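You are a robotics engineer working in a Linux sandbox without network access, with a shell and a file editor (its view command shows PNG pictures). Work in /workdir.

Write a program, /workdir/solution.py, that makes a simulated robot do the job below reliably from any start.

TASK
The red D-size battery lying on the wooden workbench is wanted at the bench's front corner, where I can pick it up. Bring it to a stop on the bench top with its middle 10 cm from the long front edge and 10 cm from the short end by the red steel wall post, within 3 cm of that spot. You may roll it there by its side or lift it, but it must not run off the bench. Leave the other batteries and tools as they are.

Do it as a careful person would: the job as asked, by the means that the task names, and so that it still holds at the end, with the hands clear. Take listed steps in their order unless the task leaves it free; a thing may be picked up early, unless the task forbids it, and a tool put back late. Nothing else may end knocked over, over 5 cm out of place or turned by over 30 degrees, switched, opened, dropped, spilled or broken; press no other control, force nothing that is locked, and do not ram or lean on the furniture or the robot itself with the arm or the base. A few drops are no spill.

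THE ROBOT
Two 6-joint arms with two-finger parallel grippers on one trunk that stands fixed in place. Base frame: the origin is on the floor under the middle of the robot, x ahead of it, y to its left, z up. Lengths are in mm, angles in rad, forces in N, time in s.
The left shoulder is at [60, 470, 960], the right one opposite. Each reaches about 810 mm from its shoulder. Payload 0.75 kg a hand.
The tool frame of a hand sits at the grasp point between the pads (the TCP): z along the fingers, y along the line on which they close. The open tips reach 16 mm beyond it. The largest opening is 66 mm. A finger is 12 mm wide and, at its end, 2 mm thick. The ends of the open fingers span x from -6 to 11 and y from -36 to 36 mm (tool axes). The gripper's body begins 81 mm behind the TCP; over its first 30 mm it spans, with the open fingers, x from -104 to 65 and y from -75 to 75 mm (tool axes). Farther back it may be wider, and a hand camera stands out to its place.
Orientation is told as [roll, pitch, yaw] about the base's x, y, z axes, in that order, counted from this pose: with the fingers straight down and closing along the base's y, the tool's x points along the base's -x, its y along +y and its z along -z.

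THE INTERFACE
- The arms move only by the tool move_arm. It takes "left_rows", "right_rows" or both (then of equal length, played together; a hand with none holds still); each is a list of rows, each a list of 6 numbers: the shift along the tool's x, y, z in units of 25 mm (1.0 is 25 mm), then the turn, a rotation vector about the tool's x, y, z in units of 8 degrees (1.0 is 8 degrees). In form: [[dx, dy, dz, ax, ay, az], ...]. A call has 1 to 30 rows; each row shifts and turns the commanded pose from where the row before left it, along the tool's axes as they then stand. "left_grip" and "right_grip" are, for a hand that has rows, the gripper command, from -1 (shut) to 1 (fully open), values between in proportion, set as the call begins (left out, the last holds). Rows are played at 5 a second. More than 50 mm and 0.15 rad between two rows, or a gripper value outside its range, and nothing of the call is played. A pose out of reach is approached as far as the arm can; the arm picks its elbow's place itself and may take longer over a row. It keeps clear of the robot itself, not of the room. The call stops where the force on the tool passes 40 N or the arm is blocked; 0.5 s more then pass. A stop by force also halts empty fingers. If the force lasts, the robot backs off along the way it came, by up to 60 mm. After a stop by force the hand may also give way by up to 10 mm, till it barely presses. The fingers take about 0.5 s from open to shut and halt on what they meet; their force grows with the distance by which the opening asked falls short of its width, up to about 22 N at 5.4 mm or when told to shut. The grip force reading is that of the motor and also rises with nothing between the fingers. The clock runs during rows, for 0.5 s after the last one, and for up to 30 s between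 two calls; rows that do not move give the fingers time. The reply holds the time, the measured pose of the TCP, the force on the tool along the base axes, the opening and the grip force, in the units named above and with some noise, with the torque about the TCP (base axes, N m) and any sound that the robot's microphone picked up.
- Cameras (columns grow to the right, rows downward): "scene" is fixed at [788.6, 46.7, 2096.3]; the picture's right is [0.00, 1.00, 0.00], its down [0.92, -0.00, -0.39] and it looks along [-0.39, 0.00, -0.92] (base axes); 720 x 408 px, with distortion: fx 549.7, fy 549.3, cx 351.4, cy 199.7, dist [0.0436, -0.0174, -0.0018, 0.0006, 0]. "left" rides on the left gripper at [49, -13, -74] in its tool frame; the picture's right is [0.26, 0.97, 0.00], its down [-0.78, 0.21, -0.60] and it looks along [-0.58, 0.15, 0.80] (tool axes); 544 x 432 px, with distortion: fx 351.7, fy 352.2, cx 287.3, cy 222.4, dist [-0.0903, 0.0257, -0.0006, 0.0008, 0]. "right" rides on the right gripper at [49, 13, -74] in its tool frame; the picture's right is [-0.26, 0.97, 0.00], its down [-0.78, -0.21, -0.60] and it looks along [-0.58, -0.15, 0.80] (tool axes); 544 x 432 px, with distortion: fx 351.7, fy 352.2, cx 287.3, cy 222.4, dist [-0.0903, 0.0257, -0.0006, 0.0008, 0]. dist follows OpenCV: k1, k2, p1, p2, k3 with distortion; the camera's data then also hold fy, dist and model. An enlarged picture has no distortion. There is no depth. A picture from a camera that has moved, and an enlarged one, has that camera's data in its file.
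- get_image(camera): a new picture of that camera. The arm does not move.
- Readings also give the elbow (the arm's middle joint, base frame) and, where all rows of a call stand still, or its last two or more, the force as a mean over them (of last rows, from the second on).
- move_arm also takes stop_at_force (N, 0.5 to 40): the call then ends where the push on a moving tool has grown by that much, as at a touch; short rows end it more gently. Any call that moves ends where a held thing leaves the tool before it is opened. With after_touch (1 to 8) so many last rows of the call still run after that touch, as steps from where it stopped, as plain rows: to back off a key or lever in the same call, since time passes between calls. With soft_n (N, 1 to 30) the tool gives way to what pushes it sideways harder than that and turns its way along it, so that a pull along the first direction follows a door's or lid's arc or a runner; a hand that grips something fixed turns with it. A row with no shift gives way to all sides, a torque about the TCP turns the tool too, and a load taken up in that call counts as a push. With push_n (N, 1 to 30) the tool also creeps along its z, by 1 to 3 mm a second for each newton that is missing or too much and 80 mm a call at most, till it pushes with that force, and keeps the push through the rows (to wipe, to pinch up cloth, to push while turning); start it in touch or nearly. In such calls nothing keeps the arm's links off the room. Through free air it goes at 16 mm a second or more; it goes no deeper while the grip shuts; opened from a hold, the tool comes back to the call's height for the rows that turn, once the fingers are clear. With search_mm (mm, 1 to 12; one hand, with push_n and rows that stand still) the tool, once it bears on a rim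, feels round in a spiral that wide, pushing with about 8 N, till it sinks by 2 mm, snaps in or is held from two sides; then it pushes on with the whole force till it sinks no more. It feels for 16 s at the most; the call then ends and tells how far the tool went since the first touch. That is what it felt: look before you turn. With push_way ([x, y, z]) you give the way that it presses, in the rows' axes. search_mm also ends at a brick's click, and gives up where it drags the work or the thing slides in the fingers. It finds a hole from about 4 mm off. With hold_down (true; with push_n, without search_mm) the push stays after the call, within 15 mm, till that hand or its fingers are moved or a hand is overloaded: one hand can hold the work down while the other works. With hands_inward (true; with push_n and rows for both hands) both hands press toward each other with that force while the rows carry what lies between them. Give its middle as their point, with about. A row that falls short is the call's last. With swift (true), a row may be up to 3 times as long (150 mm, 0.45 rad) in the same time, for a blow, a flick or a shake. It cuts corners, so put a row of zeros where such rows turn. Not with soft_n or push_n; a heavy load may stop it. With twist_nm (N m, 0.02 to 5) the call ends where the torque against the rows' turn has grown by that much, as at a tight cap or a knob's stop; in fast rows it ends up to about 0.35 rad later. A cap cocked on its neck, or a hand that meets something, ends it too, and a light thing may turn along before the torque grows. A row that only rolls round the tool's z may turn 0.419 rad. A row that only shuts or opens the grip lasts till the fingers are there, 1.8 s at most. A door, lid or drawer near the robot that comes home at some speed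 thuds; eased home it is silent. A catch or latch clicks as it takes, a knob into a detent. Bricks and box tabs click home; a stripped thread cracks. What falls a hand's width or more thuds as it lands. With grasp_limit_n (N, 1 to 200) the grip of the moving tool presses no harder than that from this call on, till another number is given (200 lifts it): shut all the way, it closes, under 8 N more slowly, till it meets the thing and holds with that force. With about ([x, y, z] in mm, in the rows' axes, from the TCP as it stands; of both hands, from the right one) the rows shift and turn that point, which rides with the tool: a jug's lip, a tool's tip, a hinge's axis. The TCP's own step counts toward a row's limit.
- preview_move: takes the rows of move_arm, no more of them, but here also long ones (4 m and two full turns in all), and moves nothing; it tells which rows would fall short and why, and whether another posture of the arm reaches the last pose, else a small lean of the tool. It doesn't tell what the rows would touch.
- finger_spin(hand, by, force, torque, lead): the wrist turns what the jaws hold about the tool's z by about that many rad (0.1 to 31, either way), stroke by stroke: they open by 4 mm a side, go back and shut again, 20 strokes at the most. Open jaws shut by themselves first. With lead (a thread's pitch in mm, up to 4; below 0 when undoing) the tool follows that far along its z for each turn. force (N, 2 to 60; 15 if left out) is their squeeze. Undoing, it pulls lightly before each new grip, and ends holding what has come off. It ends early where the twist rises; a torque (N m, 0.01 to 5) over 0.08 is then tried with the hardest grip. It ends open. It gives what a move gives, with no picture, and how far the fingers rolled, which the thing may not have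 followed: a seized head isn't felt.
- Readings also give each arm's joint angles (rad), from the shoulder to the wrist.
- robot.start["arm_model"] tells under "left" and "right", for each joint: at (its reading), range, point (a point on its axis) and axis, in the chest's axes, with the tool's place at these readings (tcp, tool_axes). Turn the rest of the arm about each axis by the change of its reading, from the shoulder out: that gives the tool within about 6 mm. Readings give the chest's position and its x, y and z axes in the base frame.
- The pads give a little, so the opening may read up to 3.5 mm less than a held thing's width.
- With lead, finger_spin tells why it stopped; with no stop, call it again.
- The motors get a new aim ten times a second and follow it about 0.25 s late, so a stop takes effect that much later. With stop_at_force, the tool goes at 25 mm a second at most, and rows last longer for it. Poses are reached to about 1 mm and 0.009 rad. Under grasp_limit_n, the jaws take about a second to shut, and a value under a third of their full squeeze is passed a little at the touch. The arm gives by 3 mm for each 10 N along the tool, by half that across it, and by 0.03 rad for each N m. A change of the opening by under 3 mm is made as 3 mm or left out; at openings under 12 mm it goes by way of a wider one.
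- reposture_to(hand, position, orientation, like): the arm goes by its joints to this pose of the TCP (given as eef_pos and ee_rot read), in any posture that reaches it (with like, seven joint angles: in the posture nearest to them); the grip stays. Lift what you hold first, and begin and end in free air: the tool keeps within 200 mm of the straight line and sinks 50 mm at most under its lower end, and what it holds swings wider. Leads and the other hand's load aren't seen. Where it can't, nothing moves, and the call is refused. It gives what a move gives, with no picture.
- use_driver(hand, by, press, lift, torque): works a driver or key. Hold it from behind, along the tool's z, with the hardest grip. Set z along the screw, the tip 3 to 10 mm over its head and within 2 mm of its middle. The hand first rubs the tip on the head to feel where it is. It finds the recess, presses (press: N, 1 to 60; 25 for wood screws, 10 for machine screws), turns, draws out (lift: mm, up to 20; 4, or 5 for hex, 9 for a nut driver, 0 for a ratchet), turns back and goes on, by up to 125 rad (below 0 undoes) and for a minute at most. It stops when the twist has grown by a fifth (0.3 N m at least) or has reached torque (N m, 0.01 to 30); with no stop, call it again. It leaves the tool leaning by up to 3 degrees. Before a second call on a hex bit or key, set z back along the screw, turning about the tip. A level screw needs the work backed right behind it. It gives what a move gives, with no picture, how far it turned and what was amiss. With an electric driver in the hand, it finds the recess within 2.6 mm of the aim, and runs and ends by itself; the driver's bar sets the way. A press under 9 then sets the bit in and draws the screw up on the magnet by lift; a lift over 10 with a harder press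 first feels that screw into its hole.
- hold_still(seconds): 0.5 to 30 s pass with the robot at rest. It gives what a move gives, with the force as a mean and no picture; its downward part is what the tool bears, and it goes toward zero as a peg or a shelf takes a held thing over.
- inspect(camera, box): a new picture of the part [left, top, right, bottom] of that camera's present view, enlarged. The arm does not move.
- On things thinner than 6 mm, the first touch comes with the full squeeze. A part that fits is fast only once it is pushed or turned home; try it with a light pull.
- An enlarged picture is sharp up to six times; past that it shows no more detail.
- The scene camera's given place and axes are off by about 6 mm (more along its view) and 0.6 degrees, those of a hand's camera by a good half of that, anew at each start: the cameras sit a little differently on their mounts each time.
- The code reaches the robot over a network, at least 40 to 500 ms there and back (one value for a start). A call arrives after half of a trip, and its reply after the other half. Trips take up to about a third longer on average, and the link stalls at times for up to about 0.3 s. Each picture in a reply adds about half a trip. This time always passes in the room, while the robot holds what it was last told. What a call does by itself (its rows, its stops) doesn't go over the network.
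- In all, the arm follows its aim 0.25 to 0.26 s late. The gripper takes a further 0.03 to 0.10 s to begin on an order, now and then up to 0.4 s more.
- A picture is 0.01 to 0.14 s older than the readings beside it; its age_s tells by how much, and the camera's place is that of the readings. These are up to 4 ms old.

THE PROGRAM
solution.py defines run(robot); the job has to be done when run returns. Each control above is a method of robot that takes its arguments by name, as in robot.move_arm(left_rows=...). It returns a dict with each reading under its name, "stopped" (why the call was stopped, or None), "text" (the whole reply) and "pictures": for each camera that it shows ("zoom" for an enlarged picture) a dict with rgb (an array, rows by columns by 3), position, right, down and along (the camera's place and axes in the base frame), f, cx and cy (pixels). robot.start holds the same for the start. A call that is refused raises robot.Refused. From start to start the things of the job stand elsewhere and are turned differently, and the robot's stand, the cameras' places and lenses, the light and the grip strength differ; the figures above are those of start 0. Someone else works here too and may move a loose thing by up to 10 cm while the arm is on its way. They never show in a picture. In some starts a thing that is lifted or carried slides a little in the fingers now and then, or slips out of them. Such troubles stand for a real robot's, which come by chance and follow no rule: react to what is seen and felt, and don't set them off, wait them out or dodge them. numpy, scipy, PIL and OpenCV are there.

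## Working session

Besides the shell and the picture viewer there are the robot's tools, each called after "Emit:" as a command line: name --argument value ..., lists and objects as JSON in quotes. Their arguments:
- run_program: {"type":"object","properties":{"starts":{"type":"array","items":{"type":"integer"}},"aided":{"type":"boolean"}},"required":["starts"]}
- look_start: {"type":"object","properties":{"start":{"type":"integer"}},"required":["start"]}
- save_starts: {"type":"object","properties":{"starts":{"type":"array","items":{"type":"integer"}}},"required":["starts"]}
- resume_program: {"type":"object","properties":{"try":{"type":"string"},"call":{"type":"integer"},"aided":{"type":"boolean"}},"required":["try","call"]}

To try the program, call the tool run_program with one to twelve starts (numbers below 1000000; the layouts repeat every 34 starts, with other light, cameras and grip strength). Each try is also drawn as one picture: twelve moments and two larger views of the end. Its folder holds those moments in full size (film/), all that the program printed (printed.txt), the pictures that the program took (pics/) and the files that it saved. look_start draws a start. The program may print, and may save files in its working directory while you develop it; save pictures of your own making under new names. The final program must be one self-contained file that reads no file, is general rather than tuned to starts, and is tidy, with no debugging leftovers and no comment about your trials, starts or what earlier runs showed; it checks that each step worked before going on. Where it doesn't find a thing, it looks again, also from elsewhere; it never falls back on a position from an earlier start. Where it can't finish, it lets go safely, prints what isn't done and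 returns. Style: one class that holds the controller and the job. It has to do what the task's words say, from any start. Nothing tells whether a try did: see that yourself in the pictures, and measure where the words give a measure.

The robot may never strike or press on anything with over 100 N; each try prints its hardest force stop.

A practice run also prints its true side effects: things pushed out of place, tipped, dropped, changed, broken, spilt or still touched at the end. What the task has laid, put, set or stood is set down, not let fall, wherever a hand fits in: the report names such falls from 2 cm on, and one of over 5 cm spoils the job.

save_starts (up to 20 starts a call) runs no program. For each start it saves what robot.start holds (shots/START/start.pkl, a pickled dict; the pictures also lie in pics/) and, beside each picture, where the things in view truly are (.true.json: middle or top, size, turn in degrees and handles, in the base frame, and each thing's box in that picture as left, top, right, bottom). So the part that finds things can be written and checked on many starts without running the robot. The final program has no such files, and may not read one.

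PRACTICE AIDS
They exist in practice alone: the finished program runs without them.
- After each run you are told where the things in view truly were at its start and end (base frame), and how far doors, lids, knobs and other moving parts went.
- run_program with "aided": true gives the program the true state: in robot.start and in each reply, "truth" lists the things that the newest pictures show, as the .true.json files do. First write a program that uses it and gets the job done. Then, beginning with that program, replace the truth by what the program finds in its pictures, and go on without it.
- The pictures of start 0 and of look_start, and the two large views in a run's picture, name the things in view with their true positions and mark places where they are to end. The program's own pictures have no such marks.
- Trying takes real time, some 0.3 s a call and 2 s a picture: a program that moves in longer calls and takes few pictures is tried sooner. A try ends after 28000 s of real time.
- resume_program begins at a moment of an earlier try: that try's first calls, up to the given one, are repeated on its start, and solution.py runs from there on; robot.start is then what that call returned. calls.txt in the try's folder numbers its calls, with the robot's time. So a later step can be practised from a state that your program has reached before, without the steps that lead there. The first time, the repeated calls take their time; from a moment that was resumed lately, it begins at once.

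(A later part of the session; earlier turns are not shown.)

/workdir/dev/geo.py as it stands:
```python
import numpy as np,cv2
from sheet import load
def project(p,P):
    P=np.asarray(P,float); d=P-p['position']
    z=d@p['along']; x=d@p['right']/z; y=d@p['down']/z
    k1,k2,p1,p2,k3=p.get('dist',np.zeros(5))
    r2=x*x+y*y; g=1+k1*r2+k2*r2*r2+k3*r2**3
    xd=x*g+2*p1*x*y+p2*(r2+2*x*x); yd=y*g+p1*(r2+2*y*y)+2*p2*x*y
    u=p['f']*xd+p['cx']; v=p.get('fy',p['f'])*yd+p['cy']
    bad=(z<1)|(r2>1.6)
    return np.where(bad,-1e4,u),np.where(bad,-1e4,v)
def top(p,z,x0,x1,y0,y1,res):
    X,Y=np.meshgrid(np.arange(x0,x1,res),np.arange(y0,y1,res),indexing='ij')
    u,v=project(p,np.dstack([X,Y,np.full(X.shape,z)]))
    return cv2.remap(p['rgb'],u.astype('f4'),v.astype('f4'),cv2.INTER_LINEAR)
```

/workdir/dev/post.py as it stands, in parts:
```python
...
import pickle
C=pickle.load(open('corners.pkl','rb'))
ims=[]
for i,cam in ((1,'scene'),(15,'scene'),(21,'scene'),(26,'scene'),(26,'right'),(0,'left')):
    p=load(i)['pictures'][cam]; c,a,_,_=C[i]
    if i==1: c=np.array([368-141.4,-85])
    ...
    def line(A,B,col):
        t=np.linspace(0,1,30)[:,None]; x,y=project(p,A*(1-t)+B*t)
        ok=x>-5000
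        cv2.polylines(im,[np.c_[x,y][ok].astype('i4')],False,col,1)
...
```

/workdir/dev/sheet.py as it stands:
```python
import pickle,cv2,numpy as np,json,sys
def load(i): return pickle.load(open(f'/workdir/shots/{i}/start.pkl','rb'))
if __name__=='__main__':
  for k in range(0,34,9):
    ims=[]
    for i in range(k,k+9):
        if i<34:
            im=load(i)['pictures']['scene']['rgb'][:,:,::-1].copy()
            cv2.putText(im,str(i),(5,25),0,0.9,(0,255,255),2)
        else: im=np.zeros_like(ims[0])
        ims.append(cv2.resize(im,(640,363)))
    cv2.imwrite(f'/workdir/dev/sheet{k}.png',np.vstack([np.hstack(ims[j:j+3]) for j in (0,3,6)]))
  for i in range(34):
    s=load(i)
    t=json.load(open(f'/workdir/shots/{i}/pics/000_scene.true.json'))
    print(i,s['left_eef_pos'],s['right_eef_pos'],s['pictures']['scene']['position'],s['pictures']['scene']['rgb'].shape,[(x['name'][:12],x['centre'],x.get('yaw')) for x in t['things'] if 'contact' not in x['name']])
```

```bash
cd /workdir/dev; cat > fing.py <<'E'
from geo import *
import pickle
from scipy.spatial.transform import Rotation as Rot
R0=np.diag([-1.,1,-1])
log=pickle.load(open('../runs/005_start2/log.pkl','rb'))
def fpts(g,s):
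    return np.array([[x,s*(g/2+y),z] for z,xs,ys in ((16,(-6,11),(0,3)),(-60,(-18,24),(0,30))) for x in xs for y in ys])
ims=[];last=None
for tag,r in log:
    if 'left_eef_pos' in r: last=r
    if 'left' in r.get('pictures',{}):
        p=r['pictures']['left']; P=np.array(last['left_eef_pos']); R=Rot.from_euler('xyz',last['left_ee_rot']).as_matrix()@R0
        g=last['left_finger_gap']; im=(255*(p['rgb'][:,:,::-1]/255.)**0.6).astype('u1').copy()
        for s in (1,-1):
            q=fpts(g,s)
            for a,b in ((0,1),(1,3),(3,2),(2,0),(0,4),(1,5),(2,6),(3,7)):
                t=np.linspace(0,1,40)[:,None]; u,v=project(p,P+(q[a]*(1-t)+q[b]*t)@R.T); ok=u>-5000
                cv2.polylines(im,[np.c_[u,v][ok].astype('i4')],False,(0,255,0),1)
        ims.append(im)
top_=np.hstack(ims[:3])
# gripper body in scene pictures
o=[]
for i,h in ((7,'left'),(27,'right'),(15,'right'),(13,'right')):
    s=load(i); p=s['pictures']['scene']; P=np.array(s[h+'_eef_pos']); R=Rot.from_euler('xyz',s[h+'_ee_rot']).as_matrix()@R0
    u0,v0=project(p,P+[0,0,120]); K=3
    im=(255*(p['rgb'][:,:,::-1]/255.)**0.6).astype('u1')
    M=np.array([[K,0,204-K*u0],[0,K,204-K*v0]],float); M[:,:2]*=2/3; M[:,2]=[204-2*u0,204-2*v0]
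    im=cv2.warpAffine(im,M,(408,408))
    for xs,ys,z,col in (((-104,65),(-75,75),-96,(0,255,0)),((-135,-70),(-32,32),-130,(0,255,255))):
        q=np.array([[xs[0],ys[0],z],[xs[1],ys[0],z],[xs[1],ys[1],z],[xs[0],ys[1],z]])
        u,v=project(p,P+q@R.T); cv2.polylines(im,[(np.c_[u,v,np.ones(4)]@M.T).astype('i4')],True,col,1)
    o.append(im)
cv2.imwrite('a.png',np.vstack([top_,np.hstack(o)]))
E
python3 fing.py
cat > post2.py <<'E'
from geo import *
import pickle
from scipy.optimize import least_squares
# post base corners picked in the hand pictures are unreliable; use silhouettes: carve the floor plan with non-red rays
C=pickle.load(open('corners.pkl','rb'))
U,V=np.meshgrid(np.arange(-350,50,2.),np.arange(400,850,2.),indexing='ij')
red=np.zeros(U.shape); seen=np.zeros(U.shape)
for i in range(34):
    p=load(i)['pictures']['scene']; c,a,b,_=C[i]
    u=np.array([np.cos(a),np.sin(a)]); v=np.array([-u[1],u[0]])
    f=cv2.GaussianBlur(p['rgb'].astype('f4'),(0,0),1)+4; L=np.log(f)
    r=(L[...,0]-L[...,1]>0.42).astype('f4'); dark=f.max(2)<75
    XY=c+U[...,None]*u+V[...,None]*v
    for z in (600,750,900,1150,1300):
        x,y=project(p,np.dstack([XY,np.full(U.shape,z)]))
        ok=(x>0)&(x<719)&(y>0)&(y<407)
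        xi=np.clip(x,0,719).astype(int); yi=np.clip(y,0,407).astype(int)
        ok&=(~dark[yi,xi])|(r[yi,xi]>0)
        red+=ok*r[yi,xi]; seen+=ok
fr=red/np.maximum(seen,1)
for th in (0.6,0.7,0.8):
    m=(fr>th)&(seen>10); print(th,U[m].min(),U[m].max(),V[m].min(),V[m].max())
im=cv2.resize(cv2.applyColorMap((fr*255).astype('u1'),cv2.COLORMAP_JET),None,fx=3,fy=3)
for uu in range(-300,50,50): cv2.line(im,(0,int((uu+350)*1.5)),(675,int((uu+350)*1.5)),(0,0,0),1); cv2.putText(im,str(uu),(0,int((uu+350)*1.5)),0,.5,(255,255,255))
for vv in range(450,850,50): cv2.line(im,(int((vv-400)*1.5),0),(int((vv-400)*1.5),600),(0,0,0),1); cv2.putText(im,str(vv),(int((vv-400)*1.5),15),0,.5,(255,255,255))
cv2.imwrite('b.png',im)
E
python3 post2.py
```

```text
0.6 -350.0 -70.0 484.0 746.0
0.7 -232.0 -74.0 502.0 722.0
0.8 -198.0 -88.0 566.0 712.0
```

View /workdir/dev/a.png

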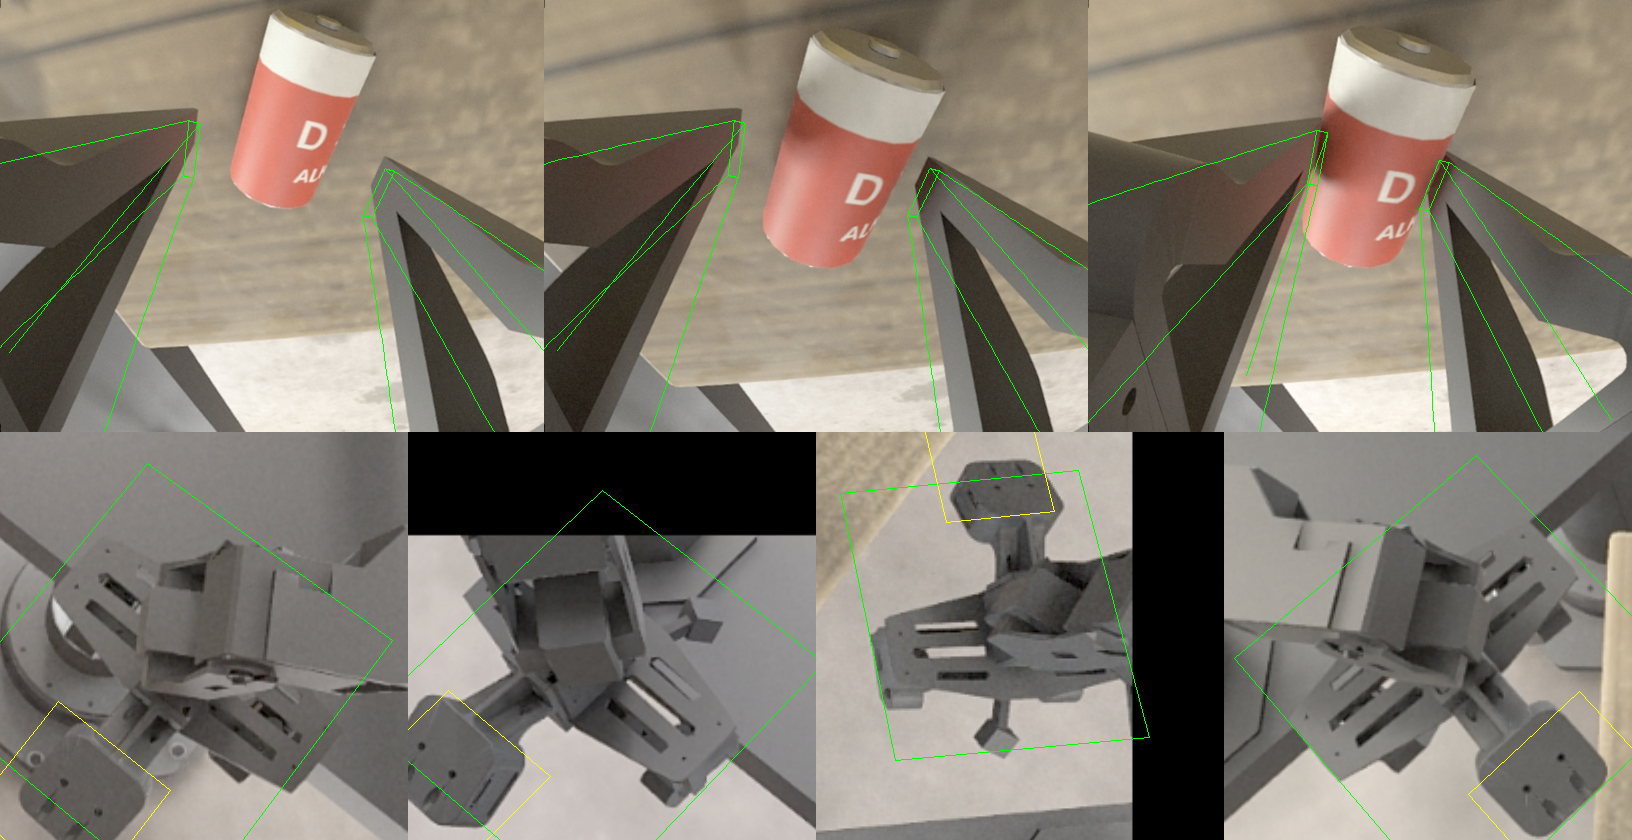

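View /workdir/dev/b.png

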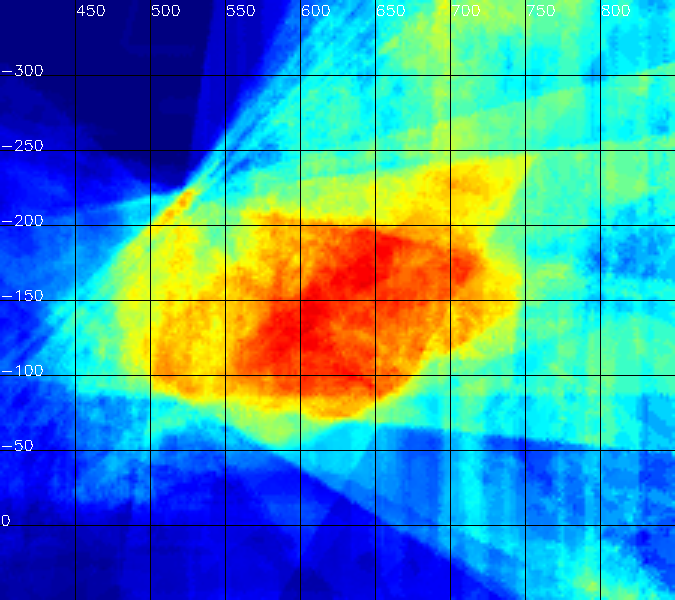

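```bash
cd /workdir/dev; cat > sleeve.py <<'E'
# measure the sleeve and band lengths on sharp close views
from geo import *
import pickle
from scipy.optimize import least_squares
ANG=np.linspace(0,2*np.pi,36,endpoint=False); D=np.c_[np.cos(ANG),np.sin(ANG)]
def norm(p,px):
    K=np.array([[p['f'],0,p['cx']],[0,p.get('fy',p['f']),p['cy']],[0,0,1]])
    return cv2.undistortPoints(px.reshape(-1,1,2).astype(float),K,np.array(p.get('dist',np.zeros(5)),float)).reshape(-1,2)
def sup(p,c,yaw,s0,s1,r=16.5):
    a=np.array([np.cos(yaw),np.sin(yaw),0]); e=p['position']-c; e=e-a*(e@a); rho=np.linalg.norm(e); e/=rho; n=np.cross(a,e)
    t=np.linspace(-1,1,15)[:,None]*np.arccos(r/rho); arc=r*(np.cos(t)*e+np.sin(t)*n)
    d=np.r_[arc+s0*a,arc+s1*a]+c-p['position']
    q=np.c_[d@p['right'],d@p['down']]/(d@p['along'])[:,None]
    return (q@D.T).max(0)
for run in ('005_start2','005_start5','004_start2'):
  for tag,r in pickle.load(open(f'../runs/{run}/log.pkl','rb')):
    for c,p in r.get('pictures',{}).items():
        if c not in('left','right'): continue
        t=[t for t in r['truth'] if t['name']=='d-size battery'][0]; C=np.array(t['centre']); yaw=np.radians(t['yaw'])
        f=cv2.resize(p['rgb'].astype('f4'),None,fx=3,fy=3,interpolation=cv2.INTER_CUBIC)
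        m=f[...,0]-1.25*f[...,1]; red=m>45
        white=(f[...,2]>120)&(f[...,2]>0.78*f[...,0])
        n,lab,st,cen=cv2.connectedComponentsWithStats(red.astype('u1')); 
        u,v=project(p,C); k=1+np.argmin(np.hypot(cen[1:,0]/3-u,cen[1:,1]/3-v)+1e3*(st[1:,4]<3000)); red=lab==k
        n,lab=cv2.connectedComponents((red|cv2.dilate(white.astype('u1'),np.ones((1,1))).astype(bool)|cv2.morphologyEx((red|white).astype('u1'),cv2.MORPH_CLOSE,np.ones((11,11))).astype(bool)).astype('u1')); both=lab==lab[red][0]
        H=[(norm(p,(np.argwhere(x)[:,::-1]+.5)/3-.5)@D.T).max(0) for x in (red,both)]
        def res(x): return np.r_[sup(p,x[:3],x[3],-30.5,x[4])-H[0]]*200
        s=least_squares(res,np.r_[C,yaw,14]); x=s.x
        s2=least_squares(lambda y:(sup(p,x[:3],x[3],-30.5,y[0])-H[1])*200,[28.],loss='soft_l1')
        a=np.array([np.cos(yaw),np.sin(yaw),0])
        print(run,tag,'err',(x[:3]-C).round(1),'along',round((x[:3]-C)@a,1),round(np.degrees(x[3]-yaw),1),'sleeve end',x[4].round(1),'band end',s2.x.round(1),'rms',np.sqrt((s.fun**2).mean()).round(2))
E
python3 sleeve.py
```

```text
005_start2 img err [ 5.4 14.1 -0.9] along 15.0 -3.5 sleeve end 9.7 band end [22.5] rms 0.3
005_start2 img err [ 5.1 10.5 -3.1] along 11.7 -3.8 sleeve end 9.1 band end [22.1] rms 0.82
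005_start2 img err [ 5.  12.3 -1.8] along 13.3 -3.6 sleeve end 8.9 band end [22.4] rms 0.55
005_start2 img err [ 5.5 12.4 -2.9] along 13.6 -3.5 sleeve end 8.9 band end [22.3] rms 0.54
005_start2 img err [ 6.9 15.2 -2.5] along 16.7 -2.5 sleeve end 10.2 band end [23.4] rms 0.17
005_start5 img err [-0.1  1.9  2. ] along -1.5 0.1 sleeve end 8.7 band end [22.5] rms 0.33
005_start5 img err [1.2 3.5 0.5] along -3.6 1.5 sleeve end 7.7 band end [24.6] rms 1.17
005_start5 img err [ 7.2 11.1 -2.4] along -13.2 0.4 sleeve end 8.4 band end [31.] rms 1.11
005_start5 img err [ 9.6 12.4 -3.5] along -15.7 0.2 sleeve end 8.5 band end [34.2] rms 1.07
005_start5 img err [-0.8  2.7  1.6] along -1.6 -1.0 sleeve end 9.7 band end [24.2] rms 0.14
004_start2 img err [  9.   16.2 -14.7] along 18.5 0.8 sleeve end 9.4 band end [13.] rms 2.72
004_start2 img err [ 3.2 18.3 -3.9] along 17.8 -2.6 sleeve end 9.1 band end [22.4] rms 0.16
004_start2 img err [ 6.4 16.2 -3.8] along 17.3 -2.2 sleeve end 10.6 band end [21.5] rms 0.17
```

```bash
cd /workdir/dev; cat > ov.py <<'E'
from geo import *
import pickle
ims=[]
for run in ('005_start2','005_start5'):
  for tag,r in pickle.load(open(f'../runs/{run}/log.pkl','rb')):
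    if 'left_eef_pos' in r: last=r
    for c,p in r.get('pictures',{}).items():
        if c not in('left','right'): continue
        t=[t for t in r['truth'] if t['name']=='d-size battery'][0]; C=np.array(t['centre']); yaw=np.radians(t['yaw'])
        a=np.array([np.cos(yaw),np.sin(yaw),0]); n=np.array([-a[1],a[0],0]); th=np.linspace(0,2*np.pi,40)[:,None]
        im=p['rgb'][:,:,::-1].copy()
        for s in (-30.5,0,30.5):
            u,v=project(p,C+s*a+16.5*(np.cos(th)*n+np.sin(th)*[0,0,1])); cv2.polylines(im,[np.c_[u,v].astype('i4')],True,(0,255,0),1)
        if 'box' in t: b=t['box']; cv2.rectangle(im,b[:2],b[2:],(255,0,255),1)
        print(t,p['position'],last[c+'_eef_pos'])
        ims.append(im)
cv2.imwrite('a.png',np.vstack([np.hstack([ims[k] for k in ks]) for ks in ((0,2,4),(5,7,9))]))
E
python3 ov.py
```

```text
{'name': 'd-size battery', 'centre': [409.0, 265.0, 946.0], 'size': [61.0, 33.0, 33.0], 'yaw': 63.0, 'tilt': 0, 'foot_top_z': [930.0, 963.0]} [ 421.1  314.8 1062.2] [408.5, 266.0, 988.3]
{'name': 'd-size battery', 'centre': [409.0, 265.0, 946.0], 'size': [61.0, 33.0, 33.0], 'yaw': 63.0, 'tilt': 0, 'foot_top_z': [930.0, 963.0]} [ 418.2  316.7 1033.3] [407.7, 266.7, 959.7]
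{'name': 'd-size battery', 'centre': [407.0, 266.0, 946.0], 'size': [61.0, 33.0, 33.0], 'yaw': 65.0, 'tilt': 3, 'foot_top_z': [929.0, 964.0]} [ 418.4  316.7 1033. ] [407.9, 266.6, 959.5]
{'name': 'd-size battery', 'centre': [368.0, 198.0, 947.0], 'size': [61.0, 33.0, 33.0], 'yaw': 65.0, 'tilt': 1, 'foot_top_z': [930.0, 964.0]} [ 380.4  248.2 1033.3] [369.6, 198.5, 959.5]
{'name': 'd-size battery', 'centre': [367.0, 198.0, 947.0], 'size': [61.0, 33.0, 33.0], 'yaw': 65.0, 'tilt': 4, 'foot_top_z': [929.0, 964.0]} [ 382.1  244.4 1092. ] [369.4, 196.1, 1017.4]
{'name': 'd-size battery', 'centre': [498.0, -9.0, 947.0], 'size': [61.0, 33.0, 33.0], 'yaw': -124.0, 'tilt': 29, 'foot_top_z': [924.0, 969.0]} [ 431.5  -70.2 1047.7] [487.1, -23.5, 994.9]
{'name': 'd-size battery', 'centre': [498.0, -9.0, 947.0], 'size': [61.0, 33.0, 33.0], 'yaw': -124.0, 'tilt': 29, 'foot_top_z': [924.0, 969.0]} [ 440.4  -58.  1010.4] [495.7, -11.5, 957.2]
{'name': 'd-size battery', 'centre': [498.0, -9.0, 946.0], 'size': [61.0, 33.0, 33.0], 'yaw': -126.0, 'tilt': 29, 'foot_top_z': [924.0, 969.0]} [ 440.3  -57.9 1010.3] [495.6, -11.4, 957.2]
{'name': 'd-size battery', 'centre': [403.0, -118.0, 946.0], 'size': [61.0, 33.0, 33.0], 'yaw': -129.0, 'tilt': 26, 'foot_top_z': [924.0, 969.0]} [ 345.2 -166.7 1008.4] [400.9, -120.1, 955.3]
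{'name': 'd-size battery', 'centre': [401.0, -116.0, 946.0], 'size': [61.0, 33.0, 33.0], 'yaw': -129.0, 'tilt': 15, 'foot_top_z': [926.0, 966.0]} [ 345.4 -166.7 1065.7] [399.4, -121.1, 1010.6]
```

View /workdir/dev/a.png

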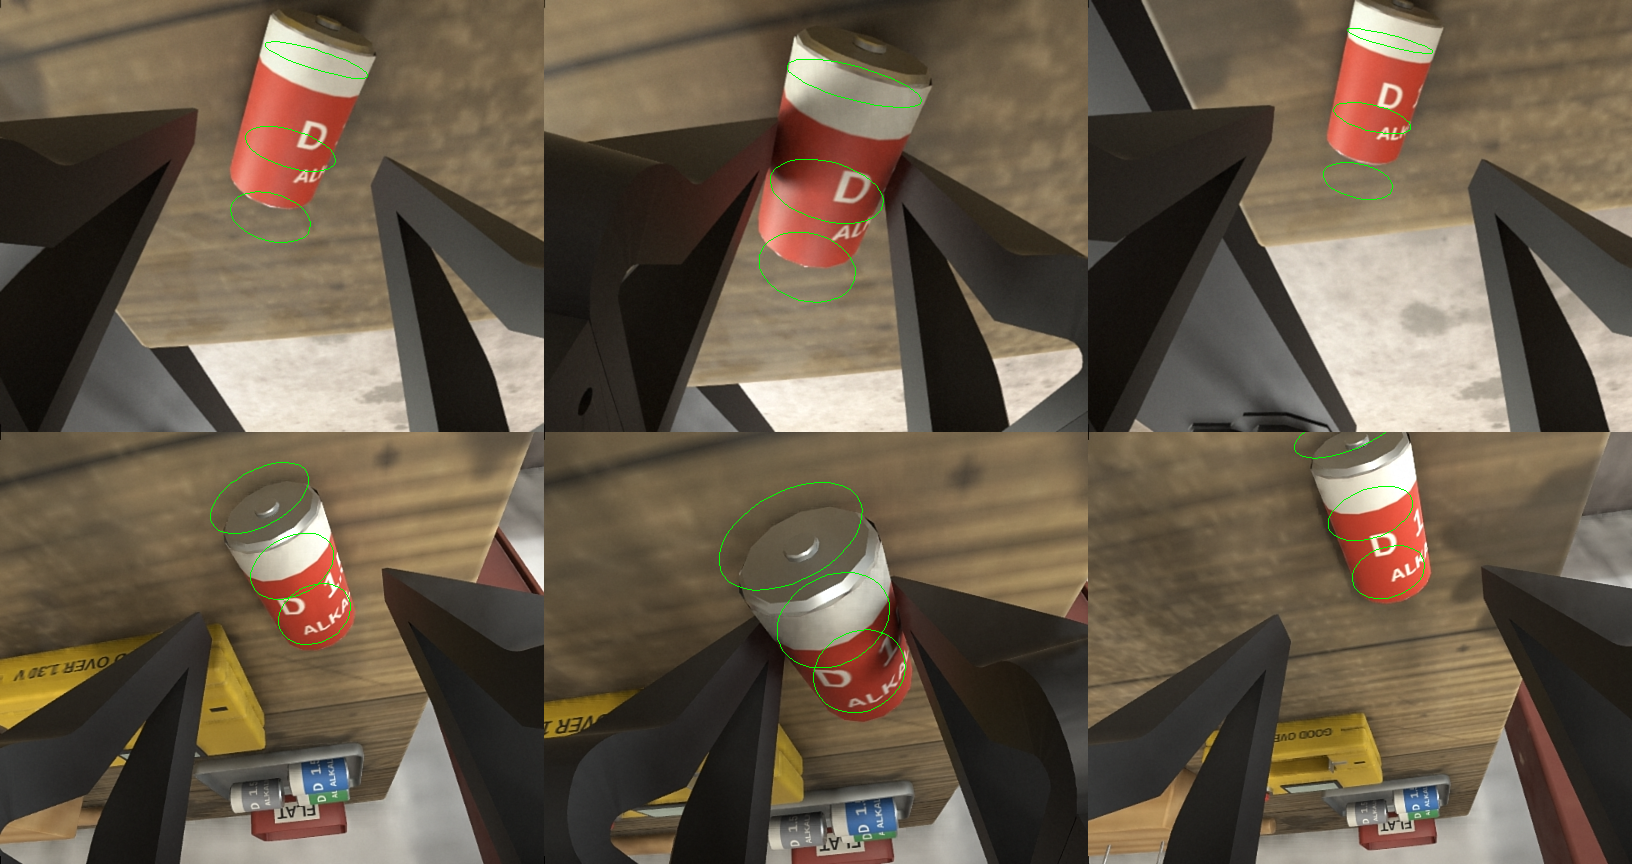

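```bash
cd /workdir/dev; cat > camerr.py <<'E'
from geo import *
import json,itertools
from scipy.spatial.transform import Rotation as Rot
R0=np.diag([-1.,1,-1])
for i in range(34):
    s=load(i); line=f'{i:2d} '
    for c in ('scene','left','right'):
        p=s['pictures'][c]; H,W=p['rgb'].shape[:2]
        out=[]
        for t in json.load(open(f'/workdir/shots/{i}/pics/000_{c}.true.json'))['things']:
            if 'box' not in t or 'size' not in t or t['name'] not in('d-size battery','battery tester'): continue
            b=np.array(t['box'],float)
            if b[0]<2 or b[1]<2 or b[2]>W-3 or b[3]>H-3: continue
            R=Rot.from_euler('z',t['yaw'],degrees=True).as_matrix()
            P=np.array(t['centre'])+(np.array(list(itertools.product((-.5,.5),repeat=3)))*t['size'])@R.T
            u,v=project(p,P); e=b-[u.min(),v.min(),u.max(),v.max()]
            out.append((t['name'][-4:],int(round((e[0]+e[2])/2)),int(round((e[1]+e[3])/2))))
        line+=f' | {c} {out[:2]}'
        if c!='scene':
            R=Rot.from_euler('xyz',s[c+'_ee_rot']).as_matrix()@R0
            if i<3: print(c,(R.T@(p['position']-s[c+'_eef_pos'])).round(1),(R.T@p['along']).round(3))
    print(line)
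E
python3 camerr.py
```

```text
left [ 50.2 -12.8 -73.1] [-0.578  0.152  0.802]
right [ 49.3  12.6 -74. ] [-0.577 -0.153  0.802]
 0  | scene [('tery', -4, 4)] | left [('tery', -3, 7), ('ster', -3, 5)] | right [('ster', -18, 38)]
left [ 49.9 -13.3 -73.3] [-0.578  0.154  0.801]
right [ 49.4  12.7 -74. ] [-0.578 -0.152  0.802]
 1  | scene [('tery', -1, 7), ('ster', -2, 8)] | left [] | right [('ster', -9, -1)]
left [ 50.  -13.2 -73.3] [-0.576  0.151  0.803]
right [ 49.2  12.6 -74. ] [-0.577 -0.153  0.803]
 2  | scene [('tery', 1, 0), ('ster', 1, 1)] | left [('tery', -4, -54), ('ster', 10, -12)] | right []
 3  | scene [('tery', 0, 1), ('ster', 1, 3)] | left [] | right [('ster', -30, -19)]
 4  | scene [('tery', 4, -2), ('ster', 5, -3)] | left [('tery', 1, -30), ('tery', 4, 12)] | right []
 5  | scene [('tery', -2, 2), ('ster', 1, 3)] | left [('tery', 24, 11), ('ster', -6, -2)] | right [('ster', -38, 17)]
 6  | scene [('tery', -4, 2)] | left [('tery', 15, -15), ('ster', 30, -11)] | right [('ster', -43, -4)]
 7  | scene [('tery', -1, 0)] | left [('tery', 31, 12), ('ster', 18, 7)] | right [('tery', -14, -11), ('ster', -28, -13)]
 8  | scene [('tery', -4, 2)] | left [('tery', 28, 12), ('ster', 18, 5)] | right [('tery', -47, -1), ('ster', -41, 0)]
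 9  | scene [('tery', 5, 1), ('ster', 8, 2)] | left [('tery', 19, 20), ('ster', 5, 21)] | right []
10  | scene [('tery', 3, 1), ('ster', 2, 1)] | left [] | right [('ster', -20, 9)]
11  | scene [('tery', -6, 2)] | left [('tery', 16, -14), ('ster', 14, -17)] | right [('tery', -2, 7), ('ster', -9, 2)]
12  | scene [('tery', -1, 5), ('ster', 0, 5)] | left [('tery', 0, -3), ('ster', 7, -6)] | right []
13  | scene [('tery', -11, -3)] | left [('ster', 3, -6)] | right []
14  | scene [('tery', 1, 5)] | left [('tery', 18, 11), ('ster', 14, 7)] | right [('tery', -36, 18), ('ster', -41, 3)]
15  | scene [('tery', 4, 1)] | left [] | right []
16  | scene [('tery', 1, 6)] | left [('tery', 5, 16), ('ster', -7, 17)] | right [('tery', -34, 13), ('ster', -46, 7)]
17  | scene [('tery', -8, 4)] | left [('tery', 37, 21)] | right []
18  | scene [('tery', -1, 4)] | left [('tery', 20, 13)] | right [('tery', -10, 6)]
19  | scene [('tery', 2, 5)] | left [('tery', 44, 27), ('ster', 15, 6)] | right []
20  | scene [('tery', -3, -6), ('ster', -3, -5)] | left [('tery', 5, 6), ('ster', 0, -2)] | right [('ster', -62, 26)]
21  | scene [('tery', 5, 2), ('ster', 5, 2)] | left [] | right [('ster', 2, 20)]
22  | scene [('tery', 3, 4), ('ster', 2, 5)] | left [('tery', 4, 9), ('ster', 5, 8)] | right [('tery', -32, 24), ('ster', -35, 13)]
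23  | scene [('tery', -3, 1), ('ster', -5, 2)] | left [('ster', -10, -20)] | right []
24  | scene [('tery', 7, -4), ('ster', 8, -5)] | left [('tery', 17, 10), ('ster', 22, 4)] | right [('ster', -56, 30)]
25  | scene [('tery', 2, 7)] | left [('tery', -6, 1)] | right []
26  | scene [('tery', -8, -7)] | left [] | right []
27  | scene [('tery', -9, -1)] | left [('tery', 0, 4)] | right []
28  | scene [('tery', -3, -2), ('ster', -3, -3)] | left [] | right [('ster', -28, 14)]
29  | scene [('tery', -3, 3)] | left [('tery', -6, 12), ('ster', 9, 10)] | right [('ster', -70, 5)]
30  | scene [('tery', 1, -2), ('ster', -1, -2)] | left [('tery', 26, 5), ('ster', 29, -5)] | right [('tery', -25, 14), ('ster', -46, 7)]
31  | scene [('tery', 1, -4), ('ster', 2, -5)] | left [('tery', 7, -8), ('ster', 6, -9)] | right []
32  | scene [('tery', -3, 3), ('ster', -3, 3)] | left [('tery', 5, -23), ('ster', 1, -18)] | right []
33  | scene [('tery', -6, 4), ('ster', -5, 4)] | left [] | right [('ster', -28, 9)]
```

```bash
cd /workdir && ls . dev runs runs/* | head -100 && cat dev/geo.py dev/sheet.py dev/camerr.py dev/sleeve.py
```

```text
.:
dev
pics
runs
shots
solution.py
start0

dev:
a.png
b.png
camerr.py
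corner0.py
corners.pkl
fing.py
geo.py
hands.png
ov.py
post.png
post.py
post2.py
rect.png
rectc.png
s3.py
sheet.py
sheet0.png
sheet18.png
sheet2.py
sheet27.png
sheet9.png
sleeve.py

runs:
002_start1
004_start2
004_start5
005_start2
005_start5
006_start2

runs/002_start1:
pics

runs/004_start2:
calls.txt
film
film.png
log.pkl
pics
printed.txt
solution.py

runs/004_start5:
calls.txt
film
film.png
log.pkl
pics
printed.txt
solution.py

runs/005_start2:
calls.txt
film
film.png
log.pkl
pics
printed.txt
solution.py

runs/005_start5:
calls.txt
film
film.png
log.pkl
pics
printed.txt
solution.py

runs/006_start2:
calls.txt
film
film.png
pics
printed.txt
solution.py
import numpy as np,cv2
from sheet import load
def project(p,P):
    P=np.asarray(P,float); d=P-p['position']
    z=d@p['along']; x=d@p['right']/z; y=d@p['down']/z
    k1,k2,p1,p2,k3=p.get('dist',np.zeros(5))
    r2=x*x+y*y; g=1+k1*r2+k2*r2*r2+k3*r2**3
    xd=x*g+2*p1*x*y+p2*(r2+2*x*x); yd=y*g+p1*(r2+2*y*y)+2*p2*x*y
    u=p['f']*xd+p['cx']; v=p.get('fy',p['f'])*yd+p['cy']
    bad=(z<1)|(r2>1.6)
    return np.where(bad,-1e4,u),np.where(bad,-1e4,v)
def top(p,z,x0,x1,y0,y1,res):
    X,Y=np.meshgrid(np.arange(x0,x1,res),np.arange(y0,y1,res),indexing='ij')
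    u,v=project(p,np.dstack([X,Y,np.full(X.shape,z)]))
    return cv2.remap(p['rgb'],u.astype('f4'),v.astype('f4'),cv2.INTER_LINEAR)
import pickle,cv2,numpy as np,json,sys
def load(i): return pickle.load(open(f'/workdir/shots/{i}/start.pkl','rb'))
if __name__=='__main__':
  for k in range(0,34,9):
    ims=[]
    for i in range(k,k+9):
        if i<34:
            im=load(i)['pictures']['scene']['rgb'][:,:,::-1].copy()
            cv2.putText(im,str(i),(5,25),0,0.9,(0,255,255),2)
        else: im=np.zeros_like(ims[0])
        ims.append(cv2.resize(im,(640,363)))
    cv2.imwrite(f'/workdir/dev/sheet{k}.png',np.vstack([np.hstack(ims[j:j+3]) for j in (0,3,6)]))
  for i in range(34):
    s=load(i)
    t=json.load(open(f'/workdir/shots/{i}/pics/000_scene.true.json'))
    print(i,s['left_eef_pos'],s['right_eef_pos'],s['pictures']['scene']['position'],s['pictures']['scene']['rgb'].shape,[(x['name'][:12],x['centre'],x.get('yaw')) for x in t['things'] if 'contact' not in x['name']])
from geo import *
import json,itertools
from scipy.spatial.transform import Rotation as Rot
R0=np.diag([-1.,1,-1])
for i in range(34):
    s=load(i); line=f'{i:2d} '
    for c in ('scene','left','right'):
        p=s['pictures'][c]; H,W=p['rgb'].shape[:2]
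        out=[]
        for t in json.load(open(f'/workdir/shots/{i}/pics/000_{c}.true.json'))['things']:
            if 'box' not in t or 'size' not in t or t['name'] not in('d-size battery','battery tester'): continue
            b=np.array(t['box'],float)
            if b[0]<2 or b[1]<2 or b[2]>W-3 or b[3]>H-3: continue
            R=Rot.from_euler('z',t['yaw'],degrees=True).as_matrix()
            P=np.array(t['centre'])+(np.array(list(itertools.product((-.5,.5),repeat=3)))*t['size'])@R.T
            u,v=project(p,P); e=b-[u.min(),v.min(),u.max(),v.max()]
            out.append((t['name'][-4:],int(round((e[0]+e[2])/2)),int(round((e[1]+e[3])/2))))
        line+=f' | {c} {out[:2]}'
        if c!='scene':
            R=Rot.from_euler('xyz',s[c+'_ee_rot']).as_matrix()@R0
            if i<3: print(c,(R.T@(p['position']-s[c+'_eef_pos'])).round(1),(R.T@p['along']).round(3))
    print(line)
# measure the sleeve and band lengths on sharp close views
from geo import *
import pickle
from scipy.optimize import least_squares
ANG=np.linspace(0,2*np.pi,36,endpoint=False); D=np.c_[np.cos(ANG),np.sin(ANG)]
def norm(p,px):
    K=np.array([[p['f'],0,p['cx']],[0,p.get('fy',p['f']),p['cy']],[0,0,1]])
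    return cv2.undistortPoints(px.reshape(-1,1,2).astype(float),K,np.array(p.get('dist',np.zeros(5)),float)).reshape(-1,2)
def sup(p,c,yaw,s0,s1,r=16.5):
    a=np.array([np.cos(yaw),np.sin(yaw),0]); e=p['position']-c; e=e-a*(e@a); rho=np.linalg.norm(e); e/=rho; n=np.cross(a,e)
    t=np.linspace(-1,1,15)[:,None]*np.arccos(r/rho); arc=r*(np.cos(t)*e+np.sin(t)*n)
    d=np.r_[arc+s0*a,arc+s1*a]+c-p['position']
    q=np.c_[d@p['right'],d@p['down']]/(d@p['along'])[:,None]
    return (q@D.T).max(0)
for run in ('005_start2','005_start5','004_start2'):
  for tag,r in pickle.load(open(f'../runs/{run}/log.pkl','rb')):
    for c,p in r.get('pictures',{}).items():
        if c not in('left','right'): continue
        t=[t for t in r['truth'] if t['name']=='d-size battery'][0]; C=np.array(t['centre']); yaw=np.radians(t['yaw'])
        f=cv2.resize(p['rgb'].astype('f4'),None,fx=3,fy=3,interpolation=cv2.INTER_CUBIC)
        m=f[...,0]-1.25*f[...,1]; red=m>45
        white=(f[...,2]>120)&(f[...,2]>0.78*f[...,0])
        n,lab,st,cen=cv2.connectedComponentsWithStats(red.astype('u1')); 
        u,v=project(p,C); k=1+np.argmin(np.hypot(cen[1:,0]/3-u,cen[1:,1]/3-v)+1e3*(st[1:,4]<3000)); red=lab==k
        n,lab=cv2.connectedComponents((red|cv2.dilate(white.astype('u1'),np.ones((1,1))).astype(bool)|cv2.morphologyEx((red|white).astype('u1'),cv2.MORPH_CLOSE,np.ones((11,11))).astype(bool)).astype('u1')); both=lab==lab[red][0]
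        H=[(norm(p,(np.argwhere(x)[:,::-1]+.5)/3-.5)@D.T).max(0) for x in (red,both)]
        def res(x): return np.r_[sup(p,x[:3],x[3],-30.5,x[4])-H[0]]*200
        s=least_squares(res,np.r_[C,yaw,14]); x=s.x
        s2=least_squares(lambda y:(sup(p,x[:3],x[3],-30.5,y[0])-H[1])*200,[28.],loss='soft_l1')
        a=np.array([np.cos(yaw),np.sin(yaw),0])
        print(run,tag,'err',(x[:3]-C).round(1),'along',round((x[:3]-C)@a,1),round(np.degrees(x[3]-yaw),1),'sleeve end',x[4].round(1),'band end',s2.x.round(1),'rms',np.sqrt((s.fun**2).mean()).round(2))
```

```bash
cd /workdir && cat dev/corner0.py && cat solution.py && cat start0/pics/000_left.json && cat shots/5/pics/*left*.true.json | head -60
```

```text
from geo import *
import json
def truth(i):
    return json.load(open(f'/workdir/shots/{i}/pics/000_scene.true.json'))['things']
def corner(p,seed,z=930,res=2.5):
    x0,x1,y0,y1=seed[0]-450,seed[0]+350,seed[1]-500,seed[1]+400
    im=top(p,z,x0,x1,y0,y1,res)
    valid=cv2.erode((im.sum(2)>0).astype('u1'),np.ones((9,9)))>0
    L=np.log(cv2.GaussianBlur(im.astype('f4'),(0,0),1)+4)
    c=1.5*L[...,1]-L[...,2]-0.5*L[...,0]
    X,Y=np.meshgrid(np.arange(x0,x1,res),np.arange(y0,y1,res),indexing='ij')
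    r=np.hypot(X-seed[0],Y-seed[1])
    w=np.median(c[valid&(r>45)&(r<90)])
    g=np.median(c[valid&(c<w-0.12)])
    m=((c>(w+g)/2)&valid).astype('u1')
    m=cv2.morphologyEx(m,cv2.MORPH_OPEN,np.ones((5,5)))
    n,lab=cv2.connectedComponents(m)
    k=np.bincount(lab[(r<90)&(lab>0)]).argmax()
    m=(lab==k).astype('u1')
    cs,_=cv2.findContours(m,cv2.RETR_EXTERNAL,cv2.CHAIN_APPROX_NONE)
    q=max(cs,key=len)[:,0]
    ok=cv2.erode(valid.astype('u1'),np.ones((5,5)),borderValue=0)[q[:,1],q[:,0]]>0
    P=np.c_[x0+q[:,1]*res,y0+q[:,0]*res][ok]
    best=None
    for a in np.radians(np.arange(-80,20,0.5)):
        u=np.array([np.cos(a),np.sin(a)]); v=np.array([-u[1],u[0]])
        sc=0;off=[]
        for d in (u,v):
            t=P@d; t=t[t<np.dot(seed[:2],d)]
            if len(t)<5: sc=-1;break
            cnt=(np.abs(t[:,None]-t[None,::3])<3).sum(0); j=cnt.argmax()
            sc+=cnt[j]; off.append(t[np.abs(t-t[::3][j])<3].mean())
        if sc>0 and(best is None or sc>best[0]): best=(sc,a,off[0]*u+off[1]*v)
    return best,w,g
if __name__=='__main__':
  out={}
  for i in range(34):
    s=load(i); b=np.array(truth(i)[0]['centre'])
    (sc,a,c),w,g=corner(s['pictures']['scene'],b)
    a0=np.radians(round(np.degrees(a)/45)*45)
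    u=np.array([np.cos(a0),np.sin(a0)]); v=np.array([-u[1],u[0]])
    R=np.array([u,v])
    goal=c+100*(u+v)
    out[i]=(c,a0,b,truth(i)[0]['yaw'])
    dl=lambda q:int(np.hypot(q[0]-60,q[1]-470)); dr=lambda q:int(np.hypot(q[0]-60,q[1]+470))
    print(i,np.degrees(a).round(1),c.round(),'goal',goal.round(),'batt uv',(R@(b[:2]-c)).round(),'L',dl(b),dl(goal),'R',dr(b),dr(goal),'Lsh uv',(R@([60,470]-c)).round(),'Ltcp',(R@(s['left_eef_pos'][:2]-c)).round(),round(float(w),2),round(float(g),2))
  import pickle; pickle.dump(out,open('corners.pkl','wb'))
import numpy as np, pickle, time
from scipy.spatial.transform import Rotation as Rot
R0=np.diag([-1.,1,-1])
def ik(h,p,R):
    S=np.array([60,470 if h=='left' else -470,960.]); W=p-200*R[:,2]-S
    r=np.hypot(*W[:2]); d=np.linalg.norm(W); a,b=305.9,300
    e=np.pi-np.arccos((a*a+b*b-d*d)/(2*a*b)); s=np.arctan2(r,W[2])-np.arccos((a*a+d*d-b*b)/(2*a*d))
    az=np.arctan2(W[1],W[0]); tz=np.arctan2(R[:2,2]@W[:2]/r,R[2,2])%(2*np.pi)
    return np.array([az*(-1 if h=='left' else 1),s-0.1974,e+0.1974,tz-s-e])
def run(robot):
    st={'r':robot.start}
    def pose(h):
        r=st['r']; return np.array(r[h+'_eef_pos']),Rot.from_euler('xyz',r[h+'_ee_rot']).as_matrix()@R0
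    cmd={h:pose(h) for h in ('left','right')}
    H='left'
    def keep(tag,r):
        st['r']=r; p,R=pose(H); q=np.array(r[H+'_joint angles'])[[0,1,3,5]]
        print(f"{tag:10s} t={r['t']:5.1f} err",(p-cmd[H][0]).round(1),np.degrees(Rot.from_matrix(R@cmd[H][1].T).as_rotvec()).round(1),'F',r[H+'_force'],r[H+'_moment'],'q',q,'dq',((q-ik(H,*cmd[H]))*1000).round(),'fk',((q-ik(H,p,R))*1000).round(),(r['stopped'] or '')[:40], 'REACH' if 'out of reach' in r['text'] else '')
        return r
    def mk(p,R,step):
        p0,Ra=cmd[H]; rv=Rot.from_matrix(Ra.T@R).as_rotvec()
        n=int(max(1,np.ceil(np.linalg.norm(p-p0)/step),np.ceil(np.linalg.norm(rv)/0.12)))
        cmd[H]=(p,R)
        return [list((Ra@Rot.from_rotvec(rv*k/n).as_matrix()).T@(p-p0)/n/25)+list(np.degrees(rv/n)/8) for k in range(n)]
    def move(tag,ds,step=5,tail=0,**kw):
        rw=[]
        for d in ds: rw+=mk(cmd[H][0]+d,cmd[H][1],step)
        return keep(tag,robot.move_arm(**{H+'_rows':rw+[[0]*6]*tail},**kw))
    keep('start',robot.start)
    keep('work',robot.move_arm(left_rows=mk(np.array([430,210,1030.]),Rot.from_euler('z',-35,degrees=True).as_matrix()@R0,25)))
    o=np.array([.82,-.57,0]); z=np.array([0,0,1.])
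    for k in range(3):
        move('out10',[10*o]); move('in10',[-10*o])
    move('outin x3',[10*o,-10*o]*3)
    move('still',[0*o],tail=5)
    for k in range(2):
        move('out40',[40*o],10); move('in40',[-40*o],10)
    for k in range(2):
        move('out40t',[40*o],10,tail=5); move('in40t',[-40*o],10,tail=5)
    for k in range(5): move('in10',[-10*o])
    for k in range(5): move('out10',[10*o])
    for k in range(6): move('dn5',[-5*z])
    for k in range(6): move('up5',[5*z])
    for k in range(6): move('dn1',[-1*z])
    for k in range(3): move('dn10',[-10*z],2,tail=3)
    for k in range(2): move('up40',[40*z],10); move('dn40',[-40*z],10)
{"position": [263.7, 152.0, 1188.2], "right": [-0.2533, 0.9674, 0.0086], "down": [0.7786, 0.1986, 0.5953], "along": [0.5742, 0.1575, -0.8034], "f": 351.7, "cx": 287.3, "cy": 222.4, "fy": 352.2, "dist": [-0.0903, 0.0257, -0.0006, 0.0008, 0], "model": "radial", "age_s": 0.099}{"time_s": 0.0, "things": [{"name": "d-size battery", "centre": [478.0, -56.0, 946.0], "size": [61.0, 33.0, 33.0], "yaw": -130.0, "tilt": 0, "foot_top_z": [930.0, 963.0], "box": [106, 254, 114, 269]}, {"name": "battery tester minus contact", "centre": [600.0, -10.0, 957.0], "moves": "slides", "axis": [0.71, -0.71, 0.0], "now": -0.0, "shut_open": [0.0, 8.0], "box": [106, 342, 123, 356]}, {"name": "battery tester", "centre": [643.0, -22.0, 948.0], "size": [140.0, 110.0, 37.0], "yaw": -45.0, "tilt": 0, "foot_top_z": [930.0, 967.0], "box": [53, 299, 186, 401]}, {"name": "battery tester test button", "centre": [701.0, -37.0, 967.0], "handles": [[701.0, -37.0, 970.0]], "moves": "slides", "axis": [0.0, 0.0, -1.0], "now": -0.0, "shut_open": [0.0, 4.0], "box": [83, 388, 97, 398]}]}
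```

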